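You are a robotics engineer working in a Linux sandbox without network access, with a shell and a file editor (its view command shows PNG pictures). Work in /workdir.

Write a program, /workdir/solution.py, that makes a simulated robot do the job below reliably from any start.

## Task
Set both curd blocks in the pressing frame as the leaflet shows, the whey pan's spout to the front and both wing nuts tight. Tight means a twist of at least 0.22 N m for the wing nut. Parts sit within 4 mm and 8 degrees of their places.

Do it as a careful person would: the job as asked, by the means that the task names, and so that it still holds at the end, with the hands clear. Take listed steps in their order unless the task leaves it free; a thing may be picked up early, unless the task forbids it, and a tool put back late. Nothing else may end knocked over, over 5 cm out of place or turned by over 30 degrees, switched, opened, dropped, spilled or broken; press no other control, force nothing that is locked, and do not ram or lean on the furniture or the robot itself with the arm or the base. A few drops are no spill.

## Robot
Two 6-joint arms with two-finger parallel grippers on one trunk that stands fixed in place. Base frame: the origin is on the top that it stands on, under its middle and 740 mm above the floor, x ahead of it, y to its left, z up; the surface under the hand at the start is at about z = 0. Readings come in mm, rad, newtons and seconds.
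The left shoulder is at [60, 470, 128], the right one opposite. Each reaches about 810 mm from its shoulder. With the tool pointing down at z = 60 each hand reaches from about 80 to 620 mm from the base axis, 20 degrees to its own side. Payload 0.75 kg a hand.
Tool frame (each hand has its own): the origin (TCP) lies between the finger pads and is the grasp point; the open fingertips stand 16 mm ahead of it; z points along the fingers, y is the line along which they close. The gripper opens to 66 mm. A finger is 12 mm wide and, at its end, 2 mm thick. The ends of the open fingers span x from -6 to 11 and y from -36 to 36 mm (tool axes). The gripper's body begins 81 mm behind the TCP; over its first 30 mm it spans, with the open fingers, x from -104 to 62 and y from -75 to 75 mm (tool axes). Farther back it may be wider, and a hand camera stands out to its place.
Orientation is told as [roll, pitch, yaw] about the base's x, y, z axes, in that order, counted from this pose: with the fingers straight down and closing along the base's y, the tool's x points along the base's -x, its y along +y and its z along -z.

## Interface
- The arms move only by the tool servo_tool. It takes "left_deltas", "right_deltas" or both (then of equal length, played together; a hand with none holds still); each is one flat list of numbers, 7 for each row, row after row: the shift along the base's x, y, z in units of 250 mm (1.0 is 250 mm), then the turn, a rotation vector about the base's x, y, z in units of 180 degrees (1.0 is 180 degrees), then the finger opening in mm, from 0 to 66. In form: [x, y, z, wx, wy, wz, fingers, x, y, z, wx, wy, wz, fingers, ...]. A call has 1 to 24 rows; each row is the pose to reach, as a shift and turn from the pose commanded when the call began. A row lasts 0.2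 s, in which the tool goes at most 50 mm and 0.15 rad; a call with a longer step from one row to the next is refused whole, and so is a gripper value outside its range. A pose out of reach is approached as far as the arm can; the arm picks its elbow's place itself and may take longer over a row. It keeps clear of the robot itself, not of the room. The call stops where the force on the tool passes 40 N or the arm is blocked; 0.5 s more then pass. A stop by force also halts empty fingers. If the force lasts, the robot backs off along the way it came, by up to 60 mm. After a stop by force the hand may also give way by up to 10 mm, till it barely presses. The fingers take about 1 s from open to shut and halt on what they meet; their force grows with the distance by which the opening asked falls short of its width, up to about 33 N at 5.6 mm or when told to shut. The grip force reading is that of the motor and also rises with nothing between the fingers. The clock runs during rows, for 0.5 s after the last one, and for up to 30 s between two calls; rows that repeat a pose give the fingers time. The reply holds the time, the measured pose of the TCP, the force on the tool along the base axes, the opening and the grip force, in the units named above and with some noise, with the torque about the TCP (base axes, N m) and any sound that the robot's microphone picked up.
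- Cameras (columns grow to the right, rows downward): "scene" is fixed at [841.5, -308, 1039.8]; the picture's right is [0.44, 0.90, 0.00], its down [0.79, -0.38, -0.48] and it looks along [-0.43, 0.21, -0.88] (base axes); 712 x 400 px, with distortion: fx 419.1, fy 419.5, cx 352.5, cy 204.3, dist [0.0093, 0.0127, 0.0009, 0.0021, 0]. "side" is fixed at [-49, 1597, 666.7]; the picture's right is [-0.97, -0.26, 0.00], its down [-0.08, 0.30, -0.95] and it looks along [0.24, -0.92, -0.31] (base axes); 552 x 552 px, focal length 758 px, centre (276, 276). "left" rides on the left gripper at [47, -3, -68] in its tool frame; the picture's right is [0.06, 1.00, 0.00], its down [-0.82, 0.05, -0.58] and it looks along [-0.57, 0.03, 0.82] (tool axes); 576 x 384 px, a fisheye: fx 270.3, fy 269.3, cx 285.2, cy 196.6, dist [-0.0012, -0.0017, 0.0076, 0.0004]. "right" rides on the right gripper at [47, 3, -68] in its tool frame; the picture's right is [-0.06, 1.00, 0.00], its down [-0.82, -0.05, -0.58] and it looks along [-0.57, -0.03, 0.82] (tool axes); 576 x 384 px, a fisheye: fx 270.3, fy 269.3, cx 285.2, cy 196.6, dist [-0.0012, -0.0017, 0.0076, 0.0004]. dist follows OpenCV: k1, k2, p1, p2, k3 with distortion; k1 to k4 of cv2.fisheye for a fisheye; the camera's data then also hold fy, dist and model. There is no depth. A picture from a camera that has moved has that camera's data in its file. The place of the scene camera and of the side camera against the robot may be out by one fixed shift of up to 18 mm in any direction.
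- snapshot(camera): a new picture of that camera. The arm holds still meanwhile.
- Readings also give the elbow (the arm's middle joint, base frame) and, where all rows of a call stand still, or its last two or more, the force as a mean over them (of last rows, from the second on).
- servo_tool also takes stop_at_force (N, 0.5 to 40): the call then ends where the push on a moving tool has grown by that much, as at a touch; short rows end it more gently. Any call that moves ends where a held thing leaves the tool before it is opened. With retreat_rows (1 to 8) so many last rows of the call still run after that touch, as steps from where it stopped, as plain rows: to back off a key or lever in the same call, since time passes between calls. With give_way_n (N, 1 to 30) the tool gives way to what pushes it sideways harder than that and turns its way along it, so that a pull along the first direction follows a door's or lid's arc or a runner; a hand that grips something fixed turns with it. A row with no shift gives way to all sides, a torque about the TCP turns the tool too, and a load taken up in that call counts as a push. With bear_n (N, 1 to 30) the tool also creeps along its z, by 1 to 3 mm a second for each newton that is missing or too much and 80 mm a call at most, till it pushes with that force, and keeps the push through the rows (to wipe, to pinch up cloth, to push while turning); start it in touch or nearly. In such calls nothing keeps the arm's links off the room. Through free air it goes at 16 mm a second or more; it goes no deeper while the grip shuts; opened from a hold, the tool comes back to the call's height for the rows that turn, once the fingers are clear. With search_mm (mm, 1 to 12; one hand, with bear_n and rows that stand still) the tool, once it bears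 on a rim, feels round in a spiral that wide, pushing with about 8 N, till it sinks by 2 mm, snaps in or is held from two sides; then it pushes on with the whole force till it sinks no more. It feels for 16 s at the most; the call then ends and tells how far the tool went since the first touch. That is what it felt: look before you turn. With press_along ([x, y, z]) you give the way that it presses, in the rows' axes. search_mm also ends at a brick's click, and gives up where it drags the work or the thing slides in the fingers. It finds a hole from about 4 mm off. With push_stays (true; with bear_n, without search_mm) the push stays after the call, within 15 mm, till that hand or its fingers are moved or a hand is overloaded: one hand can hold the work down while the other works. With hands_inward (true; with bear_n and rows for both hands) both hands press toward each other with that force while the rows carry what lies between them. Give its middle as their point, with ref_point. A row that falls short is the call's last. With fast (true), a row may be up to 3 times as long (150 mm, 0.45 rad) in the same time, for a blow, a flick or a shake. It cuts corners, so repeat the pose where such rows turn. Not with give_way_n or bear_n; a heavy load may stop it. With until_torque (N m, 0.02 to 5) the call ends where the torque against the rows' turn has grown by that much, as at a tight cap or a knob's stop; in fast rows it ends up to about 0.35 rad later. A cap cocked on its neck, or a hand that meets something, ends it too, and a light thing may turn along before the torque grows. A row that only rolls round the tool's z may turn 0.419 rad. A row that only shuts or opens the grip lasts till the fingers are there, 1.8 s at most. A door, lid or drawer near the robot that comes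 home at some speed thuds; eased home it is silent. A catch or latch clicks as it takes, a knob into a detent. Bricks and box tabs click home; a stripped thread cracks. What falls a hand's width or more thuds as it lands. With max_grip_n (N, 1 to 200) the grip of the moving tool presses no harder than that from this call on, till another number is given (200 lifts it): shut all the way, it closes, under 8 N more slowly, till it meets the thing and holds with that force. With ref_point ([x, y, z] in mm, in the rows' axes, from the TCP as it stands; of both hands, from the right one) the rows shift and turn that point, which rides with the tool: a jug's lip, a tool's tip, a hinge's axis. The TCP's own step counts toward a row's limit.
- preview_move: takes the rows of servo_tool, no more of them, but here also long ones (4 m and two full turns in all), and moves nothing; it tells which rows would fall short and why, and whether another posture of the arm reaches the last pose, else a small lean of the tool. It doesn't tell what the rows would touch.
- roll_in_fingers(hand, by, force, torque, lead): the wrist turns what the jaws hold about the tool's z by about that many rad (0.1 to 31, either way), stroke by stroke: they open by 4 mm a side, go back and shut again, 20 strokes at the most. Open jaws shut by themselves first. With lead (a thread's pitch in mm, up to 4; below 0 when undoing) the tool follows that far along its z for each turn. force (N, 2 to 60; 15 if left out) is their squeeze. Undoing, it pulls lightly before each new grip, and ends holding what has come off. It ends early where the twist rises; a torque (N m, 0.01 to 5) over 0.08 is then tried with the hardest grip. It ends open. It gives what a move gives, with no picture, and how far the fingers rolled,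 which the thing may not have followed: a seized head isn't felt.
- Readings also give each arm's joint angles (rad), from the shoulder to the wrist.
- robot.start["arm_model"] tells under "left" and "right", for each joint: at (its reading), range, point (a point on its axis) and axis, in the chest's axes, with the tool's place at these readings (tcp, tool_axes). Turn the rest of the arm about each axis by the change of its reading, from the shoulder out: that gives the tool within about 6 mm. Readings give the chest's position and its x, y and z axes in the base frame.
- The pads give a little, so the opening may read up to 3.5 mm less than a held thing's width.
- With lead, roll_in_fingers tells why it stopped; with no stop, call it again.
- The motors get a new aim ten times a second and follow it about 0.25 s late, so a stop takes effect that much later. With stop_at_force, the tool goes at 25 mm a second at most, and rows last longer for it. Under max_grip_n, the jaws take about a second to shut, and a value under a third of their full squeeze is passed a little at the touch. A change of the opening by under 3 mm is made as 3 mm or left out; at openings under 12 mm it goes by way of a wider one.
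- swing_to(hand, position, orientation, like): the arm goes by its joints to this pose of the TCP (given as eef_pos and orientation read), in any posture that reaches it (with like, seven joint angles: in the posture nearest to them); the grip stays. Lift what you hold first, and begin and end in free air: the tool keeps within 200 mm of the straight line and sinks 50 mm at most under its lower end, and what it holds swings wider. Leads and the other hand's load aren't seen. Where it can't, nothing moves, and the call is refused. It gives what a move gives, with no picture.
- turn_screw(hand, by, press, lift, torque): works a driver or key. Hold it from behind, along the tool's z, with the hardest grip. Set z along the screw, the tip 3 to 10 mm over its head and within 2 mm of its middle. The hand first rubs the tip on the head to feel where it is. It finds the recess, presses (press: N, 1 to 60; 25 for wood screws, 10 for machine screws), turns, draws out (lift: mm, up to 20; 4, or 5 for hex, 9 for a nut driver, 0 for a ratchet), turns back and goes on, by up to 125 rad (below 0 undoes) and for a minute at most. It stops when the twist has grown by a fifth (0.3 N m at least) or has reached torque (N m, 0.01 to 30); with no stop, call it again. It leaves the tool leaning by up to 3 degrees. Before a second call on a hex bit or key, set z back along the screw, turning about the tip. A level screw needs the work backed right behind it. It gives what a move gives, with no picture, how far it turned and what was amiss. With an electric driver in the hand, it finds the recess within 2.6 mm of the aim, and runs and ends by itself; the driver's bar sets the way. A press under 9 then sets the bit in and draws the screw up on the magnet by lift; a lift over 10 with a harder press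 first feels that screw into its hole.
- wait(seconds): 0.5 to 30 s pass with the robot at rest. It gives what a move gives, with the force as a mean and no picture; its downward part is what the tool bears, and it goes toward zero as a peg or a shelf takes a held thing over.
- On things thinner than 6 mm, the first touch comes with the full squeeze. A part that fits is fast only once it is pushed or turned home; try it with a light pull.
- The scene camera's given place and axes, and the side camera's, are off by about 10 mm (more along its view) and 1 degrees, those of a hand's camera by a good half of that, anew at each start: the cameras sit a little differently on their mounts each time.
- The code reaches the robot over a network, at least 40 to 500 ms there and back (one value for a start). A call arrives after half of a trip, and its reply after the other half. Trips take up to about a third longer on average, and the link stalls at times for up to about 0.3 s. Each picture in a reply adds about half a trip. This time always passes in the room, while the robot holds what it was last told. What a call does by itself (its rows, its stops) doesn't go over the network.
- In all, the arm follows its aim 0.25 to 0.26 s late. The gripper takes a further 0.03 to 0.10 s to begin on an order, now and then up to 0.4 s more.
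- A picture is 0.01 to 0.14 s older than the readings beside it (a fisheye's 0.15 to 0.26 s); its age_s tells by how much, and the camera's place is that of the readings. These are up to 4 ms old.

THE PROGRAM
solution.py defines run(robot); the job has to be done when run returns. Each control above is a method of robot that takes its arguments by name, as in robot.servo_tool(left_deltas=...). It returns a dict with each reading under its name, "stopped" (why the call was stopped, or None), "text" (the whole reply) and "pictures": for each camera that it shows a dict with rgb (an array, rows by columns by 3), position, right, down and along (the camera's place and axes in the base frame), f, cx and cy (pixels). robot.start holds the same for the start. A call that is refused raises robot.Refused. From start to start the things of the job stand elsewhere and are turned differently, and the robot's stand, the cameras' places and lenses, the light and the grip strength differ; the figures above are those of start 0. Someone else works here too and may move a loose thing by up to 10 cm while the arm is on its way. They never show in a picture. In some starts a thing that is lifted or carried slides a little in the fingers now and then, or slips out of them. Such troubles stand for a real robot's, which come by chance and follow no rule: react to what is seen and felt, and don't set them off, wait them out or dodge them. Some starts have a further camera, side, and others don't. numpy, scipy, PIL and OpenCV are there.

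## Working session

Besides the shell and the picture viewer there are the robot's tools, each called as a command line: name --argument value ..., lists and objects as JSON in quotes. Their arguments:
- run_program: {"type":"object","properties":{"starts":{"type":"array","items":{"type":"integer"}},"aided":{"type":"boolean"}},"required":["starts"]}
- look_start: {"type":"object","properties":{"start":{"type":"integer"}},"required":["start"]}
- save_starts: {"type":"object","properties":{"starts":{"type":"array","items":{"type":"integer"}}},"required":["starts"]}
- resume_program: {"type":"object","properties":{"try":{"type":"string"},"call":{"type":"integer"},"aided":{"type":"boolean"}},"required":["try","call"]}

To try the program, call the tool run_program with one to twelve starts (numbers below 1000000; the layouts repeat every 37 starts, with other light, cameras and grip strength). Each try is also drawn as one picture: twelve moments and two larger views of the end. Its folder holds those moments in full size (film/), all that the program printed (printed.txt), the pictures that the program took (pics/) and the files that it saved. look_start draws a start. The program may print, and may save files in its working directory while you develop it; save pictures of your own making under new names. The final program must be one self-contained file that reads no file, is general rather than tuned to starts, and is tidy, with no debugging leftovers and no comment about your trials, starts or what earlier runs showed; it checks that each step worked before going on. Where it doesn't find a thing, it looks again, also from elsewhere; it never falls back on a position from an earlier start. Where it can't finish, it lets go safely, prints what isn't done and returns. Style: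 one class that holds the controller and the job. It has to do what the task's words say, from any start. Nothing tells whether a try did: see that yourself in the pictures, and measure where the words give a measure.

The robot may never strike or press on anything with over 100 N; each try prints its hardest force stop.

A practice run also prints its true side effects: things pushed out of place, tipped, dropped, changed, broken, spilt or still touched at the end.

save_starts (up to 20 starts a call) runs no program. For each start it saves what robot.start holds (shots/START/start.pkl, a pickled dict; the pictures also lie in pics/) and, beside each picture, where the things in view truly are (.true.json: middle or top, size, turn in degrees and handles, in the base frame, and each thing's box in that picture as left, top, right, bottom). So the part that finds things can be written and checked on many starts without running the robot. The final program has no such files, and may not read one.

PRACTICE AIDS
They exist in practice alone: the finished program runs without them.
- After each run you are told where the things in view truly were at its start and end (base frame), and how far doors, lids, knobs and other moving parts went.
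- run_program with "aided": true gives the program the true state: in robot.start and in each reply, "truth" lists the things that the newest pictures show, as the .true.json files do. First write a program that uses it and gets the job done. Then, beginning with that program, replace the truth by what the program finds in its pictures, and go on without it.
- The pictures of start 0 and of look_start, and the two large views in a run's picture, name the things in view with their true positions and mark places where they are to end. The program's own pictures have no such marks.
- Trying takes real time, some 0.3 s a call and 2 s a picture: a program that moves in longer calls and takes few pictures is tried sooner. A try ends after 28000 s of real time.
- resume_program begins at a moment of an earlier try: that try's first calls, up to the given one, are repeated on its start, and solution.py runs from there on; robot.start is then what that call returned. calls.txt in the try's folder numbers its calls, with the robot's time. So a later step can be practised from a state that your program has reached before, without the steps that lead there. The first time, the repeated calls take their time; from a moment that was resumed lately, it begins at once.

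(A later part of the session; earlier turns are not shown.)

run_program --starts '[77,78,80,81,82,83,88,90,91,92,94,95]'

```text
start 77: the program ran to its end; ended at 1829 s after 1015 calls; force stops 0; side effects: none; picture: runs/044_start77/film.png
truly, at the start (base frame, mm): whey pan middle [296.0, 330.0, 9.0], turned -88.0 degrees; mould guide middle [420.0, 353.0, 15.0], turned -96.0 degrees; baby mould middle [577.0, -303.0, 33.0], turned -125.0 degrees; curd block middle [534.0, -45.0, 23.0], turned -97.0 degrees; mould follower middle [143.0, 17.0, 18.0], turned 113.0 degrees; press spring middle [292.0, -40.0, 20.0], turned -175.0 degrees; spring pad middle [67.0, 299.0, 9.0], turned -68.0 degrees; baby mould middle [343.0, -185.0, 33.0], turned 179.0 degrees; curd block middle [449.0, -275.0, 23.0], turned -110.0 degrees; mould follower middle [173.0, -307.0, 18.0], turned 145.0 degrees; press spring middle [381.0, -384.0, 20.0], turned 165.0 degrees; spring pad middle [355.0, 585.0, 9.0], turned -72.0 degrees; pressing bar middle [527.0, 242.0, 9.0], turned -99.0 degrees; wing nut middle [204.0, -138.0, 13.0], turned -117.0 degrees; wing nut middle [269.0, -171.0, 13.0], turned -114.0 degrees
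truly, at the end (base frame, mm): whey pan middle [354.0, 59.0, 29.0], turned -90.0 degrees; mould guide middle [371.0, 58.0, 39.0], turned -89.0 degrees; baby mould middle [373.0, 10.0, 57.0], turned -15.0 degrees; curd block middle [373.0, 10.0, 113.0], turned 79.0 degrees; mould follower middle [92.0, -7.0, 18.0], turned 113.0 degrees; press spring middle [292.0, -40.0, 20.0], turned -175.0 degrees; spring pad middle [67.0, 299.0, 9.0], turned -68.0 degrees; baby mould middle [370.0, 107.0, 57.0], turned 154.0 degrees; curd block middle [368.0, 108.0, 51.0], turned -33.0 degrees; mould follower middle [173.0, -307.0, 18.0], turned 145.0 degrees; press spring middle [381.0, -384.0, 20.0], turned 165.0 degrees; spring pad middle [355.0, 585.0, 9.0], turned -72.0 degrees; pressing bar middle [527.0, 242.0, 9.0], turned -99.0 degrees; wing nut middle [204.0, -138.0, 13.0], turned -117.0 degrees; wing nut middle [269.0, -171.0, 13.0], turned -114.0 degrees
Not done, as the curd does not go into its seat. Not in place: bar, curd, follower, follower, spring, spring, pad, pad, nut, nut. Wing nuts not tight: 2.

start 78: the program ran to its end; ended at 1352 s after 745 calls; force stops 0; side effects: none; picture: runs/044_start78/film.png
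truly, at the start (base frame, mm): whey pan middle [242.0, 311.0, 9.0], turned -84.0 degrees; mould guide middle [439.0, 277.0, 15.0], turned -84.0 degrees; baby mould middle [682.0, -295.0, 33.0], turned 126.0 degrees; curd block middle [330.0, -164.0, 23.0], turned -58.0 degrees; mould follower middle [250.0, 136.0, 18.0], turned -56.0 degrees; press spring middle [574.0, -245.0, 20.0], turned -11.0 degrees; spring pad middle [261.0, 526.0, 9.0], turned -131.0 degrees; baby mould middle [200.0, -387.0, 33.0], turned -57.0 degrees; curd block middle [421.0, -223.0, 23.0], turned 107.0 degrees; mould follower middle [368.0, -379.0, 18.0], turned -77.0 degrees; press spring middle [223.0, 28.0, 20.0], turned -8.0 degrees; spring pad middle [357.0, 410.0, 9.0], turned 27.0 degrees; pressing bar middle [580.0, 425.0, 9.0], turned -64.0 degrees; wing nut middle [210.0, -124.0, 13.0], turned -62.0 degrees; wing nut middle [222.0, -208.0, 13.0], turned -123.0 degrees
truly, at the end (base frame, mm): whey pan middle [353.0, 61.0, 29.0], turned -90.0 degrees; mould guide middle [370.0, 60.0, 39.0], turned -90.0 degrees; baby mould middle [370.0, 108.0, 57.0], turned 172.0 degrees; curd block middle [370.0, 11.0, 51.0], turned -42.0 degrees; mould follower middle [371.0, 107.0, 92.0], turned -40.0 degrees; press spring middle [370.0, 13.0, 106.0], turned -13.0 degrees; spring pad middle [370.0, 108.0, 127.0], turned 169.0 degrees; baby mould middle [370.0, 12.0, 57.0], turned 78.0 degrees; curd block middle [369.0, 109.0, 51.0], turned -167.0 degrees; mould follower middle [370.0, 12.0, 92.0], turned 88.0 degrees; press spring middle [371.0, 108.0, 106.0], turned 23.0 degrees; spring pad middle [369.0, 12.0, 127.0], turned -4.0 degrees; pressing bar middle [370.0, 60.0, 146.0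], turned -90.0 degrees; wing nut middle [370.0, 168.0, 167.0], turned 100.0 degrees; wing nut middle [370.0, -48.0, 167.0], turned 18.0 degrees

start 80: the program ran to its end; ended at 1262 s after 719 calls; force stops 0; side effects: none; picture: runs/044_start80/film.png
truly, at the start (base frame, mm): whey pan middle [263.0, 233.0, 9.0], turned -103.0 degrees; mould guide middle [492.0, -102.0, 15.0], turned 63.0 degrees; baby mould middle [343.0, -263.0, 33.0], turned 11.0 degrees; curd block middle [452.0, -251.0, 23.0], turned -64.0 degrees; mould follower middle [560.0, -339.0, 18.0], turned 105.0 degrees; press spring middle [223.0, -127.0, 20.0], turned 146.0 degrees; spring pad middle [264.0, 79.0, 9.0], turned 82.0 degrees; baby mould middle [428.0, -447.0, 33.0], turned -87.0 degrees; curd block middle [451.0, -346.0, 23.0], turned 161.0 degrees; mould follower middle [245.0, -432.0, 18.0], turned -161.0 degrees; press spring middle [669.0, -325.0, 20.0], turned 118.0 degrees; spring pad middle [530.0, 241.0, 9.0], turned 95.0 degrees; pressing bar middle [361.0, 435.0, 9.0], turned -1.0 degrees; wing nut middle [161.0, -134.0, 13.0], turned -128.0 degrees; wing nut middle [143.0, -302.0, 13.0], turned -70.0 degrees
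truly, at the end (base frame, mm): whey pan middle [353.0, -40.0, 29.0], turned -89.0 degrees; mould guide middle [370.0, -40.0, 39.0], turned 91.0 degrees; baby mould middle [370.0, -88.0, 57.0], turned 27.0 degrees; curd block middle [370.0, 6.0, 51.0], turned -37.0 degrees; mould follower middle [371.0, 9.0, 92.0], turned 150.0 degrees; press spring middle [371.0, 10.0, 106.0], turned 145.0 degrees; spring pad middle [370.0, -88.0, 127.0], turned 81.0 degrees; baby mould middle [370.0, 8.0, 57.0], turned -28.0 degrees; curd block middle [369.0, -88.0, 51.0], turned -169.0 degrees; mould follower middle [371.0, -87.0, 92.0], turned -130.0 degrees; press spring middle [370.0, -87.0, 106.0], turned 42.0 degrees; spring pad middle [370.0, 10.0, 127.0], turned 65.0 degrees; pressing bar middle [370.0, -40.0, 146.0], turned 90.0 degrees; wing nut middle [370.0, -148.0, 167.0], turned 9.0 degrees; wing nut middle [370.0, 68.0, 167.0], turned 85.0 degrees

start 81: the program ran to its end; ended at 659 s after 373 calls; force stops 0; side effects: none; picture: runs/044_start81/film.png
truly, at the start (base frame, mm): whey pan middle [165.0, 218.0, 9.0], turned -108.0 degrees; mould guide middle [480.0, 265.0, 15.0], turned -83.0 degrees; baby mould middle [473.0, -523.0, 33.0], turned -3.0 degrees; curd block middle [460.0, -246.0, 23.0], turned 106.0 degrees; mould follower middle [127.0, -21.0, 18.0], turned 119.0 degrees; press spring middle [270.0, -450.0, 20.0], turned 77.0 degrees; spring pad middle [365.0, 310.0, 9.0], turned 26.0 degrees; baby mould middle [491.0, -433.0, 33.0], turned -25.0 degrees; curd block middle [518.0, -342.0, 23.0], turned 168.0 degrees; mould follower middle [280.0, -234.0, 18.0], turned -3.0 degrees; press spring middle [465.0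, -180.0, 20.0], turned 35.0 degrees; spring pad middle [407.0, 409.0, 9.0], turned -32.0 degrees; pressing bar middle [471.0, 23.0, 9.0], turned -87.0 degrees; wing nut middle [192.0, -228.0, 13.0], turned -87.0 degrees; wing nut middle [259.0, -388.0, 13.0], turned -82.0 degrees; leaflet middle [677.0, -12.0, 133.0], turned -87.0 degrees
truly, at the end (base frame, mm): whey pan middle [352.0, -40.0, 29.0], turned -90.0 degrees; mould guide middle [370.0, -40.0, 39.0], turned 90.0 degrees; baby mould middle [370.0, 8.0, 57.0], turned 57.0 degrees; curd block middle [370.0, 7.0, 51.0], turned 136.0 degrees; mould follower middle [371.0, -88.0, 92.0], turned 40.0 degrees; press spring middle [370.0, 9.0, 106.0], turned 90.0 degrees; spring pad middle [370.0, 10.0, 127.0], turned 26.0 degrees; baby mould middle [370.0, -88.0, 57.0], turned -11.0 degrees; curd block middle [370.0, -89.0, 51.0], turned -164.0 degrees; mould follower middle [370.0, 8.0, 92.0], turned 11.0 degrees; press spring middle [371.0, -88.0, 106.0], turned 48.0 degrees; spring pad middle [370.0, -88.0, 127.0], turned 102.0 degrees; pressing bar middle [464.0, 22.0, 9.0], turned -90.0 degrees; wing nut middle [192.0, -228.0, 13.0], turned -87.0 degrees; wing nut middle [259.0, -388.0, 13.0], turned -82.0 degrees
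Not done, as the bar cannot be reached. Not in place: bar, nut, nut. Wing nuts not tight: 2.

start 82: the program ran to its end; ended at 1441 s after 694 calls; force stops 0; side effects: none; picture: runs/044_start82/film.png
truly, at the start (base frame, mm): whey pan middle [212.0, 287.0, 9.0], turned -52.0 degrees; mould guide middle [420.0, 349.0, 15.0], turned -97.0 degrees; baby mould middle [468.0, 6.0, 33.0], turned -178.0 degrees; curd block middle [427.0, -181.0, 23.0], turned -62.0 degrees; mould follower middle [163.0, -102.0, 18.0], turned -3.0 degrees; press spring middle [116.0, -326.0, 20.0], turned 48.0 degrees; spring pad middle [200.0, 451.0, 9.0], turned -32.0 degrees; baby mould middle [372.0, -374.0, 33.0], turned 115.0 degrees; curd block middle [419.0, -282.0, 23.0], turned 93.0 degrees; mould follower middle [663.0, -254.0, 18.0], turned 36.0 degrees; press spring middle [277.0, -67.0, 20.0], turned -154.0 degrees; spring pad middle [392.0, 532.0, 9.0], turned -75.0 degrees; pressing bar middle [540.0, 337.0, 9.0], turned 90.0 degrees; wing nut middle [326.0, -173.0, 13.0], turned 150.0 degrees; wing nut middle [356.0, -256.0, 13.0], turned -81.0 degrees
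truly, at the end (base frame, mm): whey pan middle [354.0, 59.0, 29.0], turned -90.0 degrees; mould guide middle [370.0, 60.0, 39.0], turned -90.0 degrees; baby mould middle [371.0, 107.0, 57.0], turned -87.0 degrees; curd block middle [372.0, 107.0, 51.0], turned 5.0 degrees; mould follower middle [370.0, 108.0, 92.0], turned 116.0 degrees; press spring middle [370.0, 11.0, 106.0], turned -118.0 degrees; spring pad middle [371.0, 12.0, 127.0], turned 43.0 degrees; baby mould middle [370.0, 13.0, 57.0], turned -94.0 degrees; curd block middle [371.0, 13.0, 51.0], turned 122.0 degrees; mould follower middle [371.0, 12.0, 92.0], turned 19.0 degrees; press spring middle [370.0, 108.0, 106.0], turned -168.0 degrees; spring pad middle [370.0, 109.0, 127.0], turned -134.0 degrees; pressing bar middle [371.0, 59.0, 146.0], turned 90.0 degrees; wing nut middle [370.0, 168.0, 167.0], turned -81.0 degrees; wing nut middle [370.0, -48.0, 167.0], turned 16.0 degrees

start 83: the program ran to its end; ended at 1215 s after 698 calls; force stops 0; side effects: none; picture: runs/044_start83/film.png
truly, at the start (base frame, mm): whey pan middle [152.0, 153.0, 9.0], turned -117.0 degrees; mould guide middle [321.0, 204.0, 15.0], turned -91.0 degrees; baby mould middle [176.0, -183.0, 33.0], turned -48.0 degrees; curd block middle [352.0, -296.0, 23.0], turned -122.0 degrees; mould follower middle [80.0, -313.0, 18.0], turned -13.0 degrees; press spring middle [240.0, -453.0, 20.0], turned -78.0 degrees; spring pad middle [151.0, 376.0, 9.0], turned -97.0 degrees; baby mould middle [388.0, -83.0, 33.0], turned -146.0 degrees; curd block middle [339.0, -378.0, 23.0], turned -92.0 degrees; mould follower middle [384.0, -487.0, 18.0], turned -53.0 degrees; press spring middle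 [440.0, -345.0, 20.0], turned -135.0 degrees; spring pad middle [475.0, 156.0, 9.0], turned -172.0 degrees; pressing bar middle [411.0, 137.0, 9.0], turned -89.0 degrees; wing nut middle [175.0, -327.0, 13.0], turned -117.0 degrees; wing nut middle [276.0, -346.0, 13.0], turned 112.0 degrees; leaflet middle [584.0, -90.0, 133.0], turned -90.0 degrees
truly, at the end (base frame, mm): whey pan middle [253.0, -91.0, 29.0], turned -90.0 degrees; mould guide middle [271.0, -90.0, 39.0], turned 91.0 degrees; baby mould middle [271.0, -41.0, 57.0], turned -20.0 degrees; curd block middle [272.0, -137.0, 51.0], turned -91.0 degrees; mould follower middle [270.0, -41.0, 92.0], turned -43.0 degrees; press spring middle [270.0, -42.0, 106.0], turned -16.0 degrees; spring pad middle [270.0, -136.0, 127.0], turned 67.0 degrees; baby mould middle [271.0, -138.0, 57.0], turned -130.0 degrees; curd block middle [270.0, -42.0, 51.0], turned -46.0 degrees; mould follower middle [271.0, -138.0, 92.0], turned 8.0 degrees; press spring middle [270.0, -137.0, 106.0], turned -88.0 degrees; spring pad middle [270.0, -41.0, 127.0], turned 142.0 degrees; pressing bar middle [271.0, -89.0, 146.0], turned 90.0 degrees; wing nut middle [270.0, 18.0, 167.0], turned 79.0 degrees; wing nut middle [270.0, -198.0, 167.0], turned 17.0 degrees

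start 88: the program ran to its end; ended at 1370 s after 711 calls; force stops 0; side effects: none; picture: runs/044_start88/film.png
truly, at the start (base frame, mm): whey pan middle [254.0, 132.0, 9.0], turned -114.0 degrees; mould guide middle [413.0, 384.0, 15.0], turned -106.0 degrees; baby mould middle [260.0, -160.0, 33.0], turned 11.0 degrees; curd block middle [323.0, -275.0, 23.0], turned -120.0 degrees; mould follower middle [367.0, -466.0, 18.0], turned -122.0 degrees; press spring middle [219.0, -413.0, 20.0], turned -83.0 degrees; spring pad middle [138.0, 345.0, 9.0], turned 40.0 degrees; baby mould middle [489.0, -131.0, 33.0], turned -100.0 degrees; curd block middle [421.0, -290.0, 23.0], turned -97.0 degrees; mould follower middle [43.0, -244.0, 18.0], turned 64.0 degrees; press spring middle [288.0, -427.0, 20.0], turned -134.0 degrees; spring pad middle [597.0, 152.0, 9.0], turned 109.0 degrees; pressing bar middle [534.0, 176.0, 9.0], turned -90.0 degrees; wing nut middle [169.0, -173.0, 13.0], turned -125.0 degrees; wing nut middle [305.0, -352.0, 13.0], turned -70.0 degrees
truly, at the end (base frame, mm): whey pan middle [353.0, -40.0, 29.0], turned -90.0 degrees; mould guide middle [371.0, -39.0, 39.0], turned 91.0 degrees; baby mould middle [370.0, -87.0, 57.0], turned -5.0 degrees; curd block middle [371.0, -86.0, 51.0], turned -101.0 degrees; mould follower middle [371.0, -87.0, 92.0], turned -77.0 degrees; press spring middle [370.0, -86.0, 106.0], turned -54.0 degrees; spring pad middle [370.0, 7.0, 127.0], turned -170.0 degrees; baby mould middle [370.0, 8.0, 57.0], turned -70.0 degrees; curd block middle [370.0, 7.0, 51.0], turned -65.0 degrees; mould follower middle [370.0, 7.0, 92.0], turned 34.0 degrees; press spring middle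 [370.0, 8.0, 106.0], turned -76.0 degrees; spring pad middle [369.0, -86.0, 127.0], turned 79.0 degrees; pressing bar middle [371.0, -40.0, 146.0], turned -90.0 degrees; wing nut middle [370.0, -148.0, 167.0], turned 9.0 degrees; wing nut middle [370.0, 68.0, 167.0], turned 90.0 degrees

start 90: the program ran to its end; ended at 1244 s after 711 calls; force stops 0; side effects: none; picture: runs/044_start90/film.png
truly, at the start (base frame, mm): whey pan middle [303.0, 229.0, 9.0], turned -90.0 degrees; mould guide middle [416.0, 201.0, 15.0], turned -91.0 degrees; baby mould middle [542.0, -331.0, 33.0], turned 48.0 degrees; curd block middle [496.0, -223.0, 23.0], turned -61.0 degrees; mould follower middle [456.0, -10.0, 18.0], turned 133.0 degrees; press spring middle [199.0, -448.0, 20.0], turned 119.0 degrees; spring pad middle [135.0, 225.0, 9.0], turned 33.0 degrees; baby mould middle [441.0, -365.0, 33.0], turned 11.0 degrees; curd block middle [359.0, -382.0, 23.0], turned -108.0 degrees; mould follower middle [301.0, -207.0, 18.0], turned 90.0 degrees; press spring middle [272.0, -408.0, 20.0], turned 152.0 degrees; spring pad middle [167.0, -48.0, 9.0], turned 44.0 degrees; pressing bar middle [511.0, 210.0, 9.0], turned -86.0 degrees; wing nut middle [181.0, -246.0, 13.0], turned -65.0 degrees; wing nut middle [259.0, -314.0, 13.0], turned -58.0 degrees
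truly, at the end (base frame, mm): whey pan middle [352.0, -40.0, 29.0], turned -90.0 degrees; mould guide middle [370.0, -39.0, 39.0], turned 89.0 degrees; baby mould middle [370.0, 9.0, 57.0], turned 95.0 degrees; curd block middle [368.0, -86.0, 51.0], turned -45.0 degrees; mould follower middle [369.0, -87.0, 92.0], turned 178.0 degrees; press spring middle [369.0, -88.0, 106.0], turned -149.0 degrees; spring pad middle [370.0, -88.0, 127.0], turned -118.0 degrees; baby mould middle [369.0, -86.0, 57.0], turned 42.0 degrees; curd block middle [370.0, 7.0, 51.0], turned -63.0 degrees; mould follower middle [370.0, 9.0, 92.0], turned 75.0 degrees; press spring middle [370.0, 8.0, 106.0], turned -156.0 degrees; spring pad middle [369.0, 9.0, 127.0], turned 60.0 degrees; pressing bar middle [370.0, -40.0, 146.0], turned -90.0 degrees; wing nut middle [370.0, -148.0, 167.0], turned -11.0 degrees; wing nut middle [370.0, 68.0, 167.0], turned 91.0 degrees

start 91: the program ran to its end; ended at 1411 s after 738 calls; force stops 1, the hardest at 40 N; side effects: none; picture: runs/044_start91/film.png
truly, at the start (base frame, mm): whey pan middle [265.0, 364.0, 9.0], turned -94.0 degrees; mould guide middle [500.0, -25.0, 15.0], turned -70.0 degrees; baby mould middle [493.0, -177.0, 33.0], turned -135.0 degrees; curd block middle [336.0, -171.0, 23.0], turned 179.0 degrees; mould follower middle [134.0, 13.0, 18.0], turned -93.0 degrees; press spring middle [263.0, -204.0, 20.0], turned 80.0 degrees; spring pad middle [297.0, 207.0, 9.0], turned 99.0 degrees; baby mould middle [402.0, -354.0, 33.0], turned -152.0 degrees; curd block middle [310.0, -263.0, 23.0], turned -96.0 degrees; mould follower middle [175.0, -283.0, 18.0], turned -144.0 degrees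; press spring middle [522.0, -270.0, 20.0], turned 123.0 degrees; spring pad middle [403.0, 218.0, 9.0], turned -78.0 degrees; pressing bar middle [628.0, 389.0, 9.0], turned -105.0 degrees; wing nut middle [267.0, -46.0, 13.0], turned -96.0 degrees; wing nut middle [179.0, -135.0, 13.0], turned -69.0 degrees
truly, at the end (base frame, mm): whey pan middle [353.0, 61.0, 29.0], turned -90.0 degrees; mould guide middle [370.0, 60.0, 39.0], turned 89.0 degrees; baby mould middle [371.0, 107.0, 57.0], turned -137.0 degrees; curd block middle [370.0, 10.0, 51.0], turned -177.0 degrees; mould follower middle [370.0, 108.0, 92.0], turned -93.0 degrees; press spring middle [371.0, 11.0, 106.0], turned -54.0 degrees; spring pad middle [369.0, 109.0, 127.0], turned -110.0 degrees; baby mould middle [369.0, 12.0, 57.0], turned 0.0 degrees; curd block middle [370.0, 108.0, 51.0], turned -36.0 degrees; mould follower middle [370.0, 12.0, 92.0], turned 67.0 degrees; press spring middle [370.0, 109.0, 106.0], turned 61.0 degrees; spring pad middle [371.0, 12.0, 127.0], turned -108.0 degrees; pressing bar middle [370.0, 60.0, 146.0], turned 90.0 degrees; wing nut middle [370.0, 168.0, 167.0], turned 84.0 degrees; wing nut middle [370.0, -48.0, 167.0], turned -27.0 degrees

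start 92: the program ran to its end; ended at 1345 s after 723 calls; force stops 0; side effects: none; picture: runs/044_start92/film.png
truly, at the start (base frame, mm): whey pan middle [260.0, 265.0, 9.0], turned -86.0 degrees; mould guide middle [381.0, 335.0, 15.0], turned -91.0 degrees; baby mould middle [410.0, -83.0, 33.0], turned -4.0 degrees; curd block middle [276.0, -247.0, 23.0], turned -100.0 degrees; mould follower middle [469.0, 4.0, 18.0], turned 19.0 degrees; press spring middle [242.0, -429.0, 20.0], turned 69.0 degrees; spring pad middle [184.0, 59.0, 9.0], turned 37.0 degrees; baby mould middle [353.0, -410.0, 33.0], turned -100.0 degrees; curd block middle [358.0, -219.0, 23.0], turned -82.0 degrees; mould follower middle [154.0, -40.0, 18.0], turned -164.0 degrees; press spring middle [273.0, -177.0, 20.0], turned -42.0 degrees; spring pad middle [68.0, 138.0, 9.0], turned 90.0 degrees; pressing bar middle [464.0, 210.0, 9.0], turned -94.0 degrees; wing nut middle [190.0, -178.0, 13.0], turned -87.0 degrees; wing nut middle [96.0, -209.0, 13.0], turned -58.0 degrees; leaflet middle [639.0, 29.0, 133.0], turned -90.0 degrees
truly, at the end (base frame, mm): whey pan middle [303.0, 11.0, 29.0], turned -90.0 degrees; mould guide middle [321.0, 10.0, 39.0], turned -90.0 degrees; baby mould middle [319.0, -37.0, 57.0], turned -2.0 degrees; curd block middle [319.0, -38.0, 51.0], turned -86.0 degrees; mould follower middle [319.0, -37.0, 92.0], turned 6.0 degrees; press spring middle [320.0, -37.0, 106.0], turned 115.0 degrees; spring pad middle [321.0, 59.0, 127.0], turned 52.0 degrees; baby mould middle [321.0, 58.0, 57.0], turned -57.0 degrees; curd block middle [322.0, 57.0, 51.0], turned -66.0 degrees; mould follower middle [321.0, 57.0, 92.0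], turned -148.0 degrees; press spring middle [321.0, 58.0, 106.0], turned -71.0 degrees; spring pad middle [319.0, -36.0, 127.0], turned 152.0 degrees; pressing bar middle [320.0, 11.0, 146.0], turned -90.0 degrees; wing nut middle [320.0, -98.0, 167.0], turned 16.0 degrees; wing nut middle [320.0, 118.0, 167.0], turned 89.0 degrees

start 94: the program ran to its end; ended at 1333 s after 759 calls; force stops 0; side effects: none; picture: runs/044_start94/film.png
truly, at the start (base frame, mm): whey pan middle [198.0, 314.0, 9.0], turned -54.0 degrees; mould guide middle [442.0, 421.0, 15.0], turned -86.0 degrees; baby mould middle [470.0, 10.0, 33.0], turned 98.0 degrees; curd block middle [500.0, -66.0, 23.0], turned 175.0 degrees; mould follower middle [94.0, -314.0, 18.0], turned 17.0 degrees; press spring middle [370.0, -394.0, 20.0], turned 21.0 degrees; spring pad middle [291.0, 139.0, 9.0], turned -1.0 degrees; baby mould middle [332.0, -259.0, 33.0], turned -145.0 degrees; curd block middle [449.0, -254.0, 23.0], turned -11.0 degrees; mould follower middle [548.0, -214.0, 18.0], turned -168.0 degrees; press spring middle [93.0, -156.0, 20.0], turned -20.0 degrees; spring pad middle [329.0, 552.0, 9.0], turned 134.0 degrees; pressing bar middle [539.0, 291.0, 9.0], turned -87.0 degrees; wing nut middle [172.0, -85.0, 13.0], turned 10.0 degrees; wing nut middle [275.0, -135.0, 13.0], turned -20.0 degrees; leaflet middle [687.0, 103.0, 133.0], turned -92.0 degrees
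truly, at the end (base frame, mm): whey pan middle [354.0, 60.0, 29.0], turned -90.0 degrees; mould guide middle [370.0, 60.0, 39.0], turned -90.0 degrees; baby mould middle [369.0, 107.0, 57.0], turned -156.0 degrees; mould follower middle [369.0, 11.0, 92.0], turned -180.0 degrees; press spring middle [370.0, 11.0, 106.0], turned -88.0 degrees; spring pad middle [371.0, 12.0, 127.0], turned -92.0 degrees; baby mould middle [369.0, 11.0, 57.0], turned -21.0 degrees; curd block middle [369.0, 108.0, 51.0], turned 66.0 degrees; mould follower middle [369.0, 106.0, 92.0], turned -108.0 degrees; press spring middle [369.0, 107.0, 106.0], turned 99.0 degrees; spring pad middle [370.0, 108.0, 127.0], turned 77.0 degrees; pressing bar middle [370.0, 60.0, 146.0], turned -90.0 degrees; wing nut middle [370.0, 168.0, 167.0], turned -92.0 degrees; wing nut middle [370.0, -48.0, 167.0], turned 149.0 degrees

start 95: the program ran to its end; ended at 1333 s after 696 calls; force stops 0; side effects: none; picture: runs/044_start95/film.png
truly, at the start (base frame, mm): whey pan middle [195.0, 103.0, 9.0], turned -98.0 degrees; mould guide middle [460.0, 247.0, 15.0], turned -20.0 degrees; baby mould middle [464.0, -232.0, 33.0], turned -60.0 degrees; curd block middle [376.0, -259.0, 23.0], turned -114.0 degrees; mould follower middle [231.0, -290.0, 18.0], turned 179.0 degrees; press spring middle [166.0, -189.0, 20.0], turned 27.0 degrees; spring pad middle [306.0, 231.0, 9.0], turned -4.0 degrees; baby mould middle [498.0, -394.0, 33.0], turned 7.0 degrees; curd block middle [409.0, -407.0, 23.0], turned -74.0 degrees; mould follower middle [257.0, -567.0, 18.0], turned 22.0 degrees; press spring middle [304.0, -302.0, 20.0], turned -151.0 degrees; spring pad middle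 [80.0, 148.0, 9.0], turned -43.0 degrees; pressing bar middle [438.0, -17.0, 9.0], turned -99.0 degrees; wing nut middle [177.0, -322.0, 13.0], turned -94.0 degrees; wing nut middle [317.0, -406.0, 13.0], turned 39.0 degrees; leaflet middle [632.0, -105.0, 133.0], turned -92.0 degrees
truly, at the end (base frame, mm): whey pan middle [303.0, -90.0, 29.0], turned -90.0 degrees; mould guide middle [321.0, -89.0, 39.0], turned -90.0 degrees; baby mould middle [320.0, -138.0, 57.0], turned -48.0 degrees; curd block middle [319.0, -138.0, 51.0], turned -79.0 degrees; mould follower middle [320.0, -138.0, 92.0], turned 149.0 degrees; press spring middle [320.0, -40.0, 106.0], turned 13.0 degrees; spring pad middle [320.0, -40.0, 127.0], turned 12.0 degrees; baby mould middle [321.0, -41.0, 57.0], turned 51.0 degrees; curd block middle [320.0, -42.0, 51.0], turned -29.0 degrees; mould follower middle [320.0, -41.0, 92.0], turned 112.0 degrees; press spring middle [320.0, -138.0, 106.0], turned -135.0 degrees; spring pad middle [320.0, -138.0, 127.0], turned 48.0 degrees; pressing bar middle [320.0, -90.0, 146.0], turned -90.0 degrees; wing nut middle [320.0, 18.0, 167.0], turned 83.0 degrees; wing nut middle [320.0, -198.0, 167.0], turned -171.0 degrees
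```

```bash
cd /workdir; ls runs/044_start77 runs/044_start77/pics | head -30; cat runs/044_start77/printed.txt; wc -l src/*.py; ls dev
```

```text
runs/044_start77:
calls.txt
film
film.png
pics
printed.txt
solution.py

runs/044_start77/pics:
000_left.json
000_left.png
000_right.json
000_right.png
000_scene.json
000_scene.png
000_side.json
000_side.png
003_left.json
003_left.png
007_right.json
007_right.png
011_right.json
011_right.png
014_right.json
014_right.png
016_right.json
016_right.png
019_right.json
019_right.png
022_right.json
Not done, as the curd does not go into its seat. Not in place: bar, curd, follower, follower, spring, spring, pad, pad, nut, nut. Wing nuts not tight: 2.
   257 src/1_helpers.py
   368 src/2_models.py
   565 src/3_sight.py
   129 src/4_motion.py
   208 src/5_plan.py
   324 src/6_skills.py
    77 src/7_nuts.py
   133 src/8_job.py
     4 src/9_run.py
  2065 total
armerr.py
ba.py
base.py
build.py
common.py
e1.py
edit.py
ex1.py
ex10.py
ex11.py
ex12.py
ex13.py
ex14.py
ex15.py
ex2.py
ex3.py
ex4.py
ex5.py
ex6.py
ex7.py
ex8.py
ex9.py
fing.py
fit0.py
fr.py
frames.json
fric.py
geo.py
gmm.py
kin0.py
lab.py
lay.py
look.py
rec.py
rp.py
sheet.py
sol.py
t1.py
t10.py
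t11.py
t12.py
t13.py
t14.py
t15.py
t16.py
t17.py
t18.py
t19.py
t2.py
t20.py
t21.py
t22.py
t23.py
t24.py
t25.py
t26.py
t27.py
t28.py
t29.py
t3.py
t30.py
t31.py
t32.py
t33.py
t34.py
t35.py
t36.py
t37.py
t38.py
t39.py
t4.py
t40.py
t41.py
t42.py
t43.py
t44.py
t45.py
t46.py
t47.py
t48.py
t49.py
t5.py
t50.py
t51.py
t52.py
t53.py
t54.py
t55.py
t56.py
t57.py
t58.py
t59.py
t6.py
t60.py
t61.py
t62.py
t63.py
t64.py
t65.py
t66.py
t67.py
t68.py
t69.py
t7.py
t8.py
t9.py
tile.py
tr.sh
up1.py
up2.py
viz.py
```

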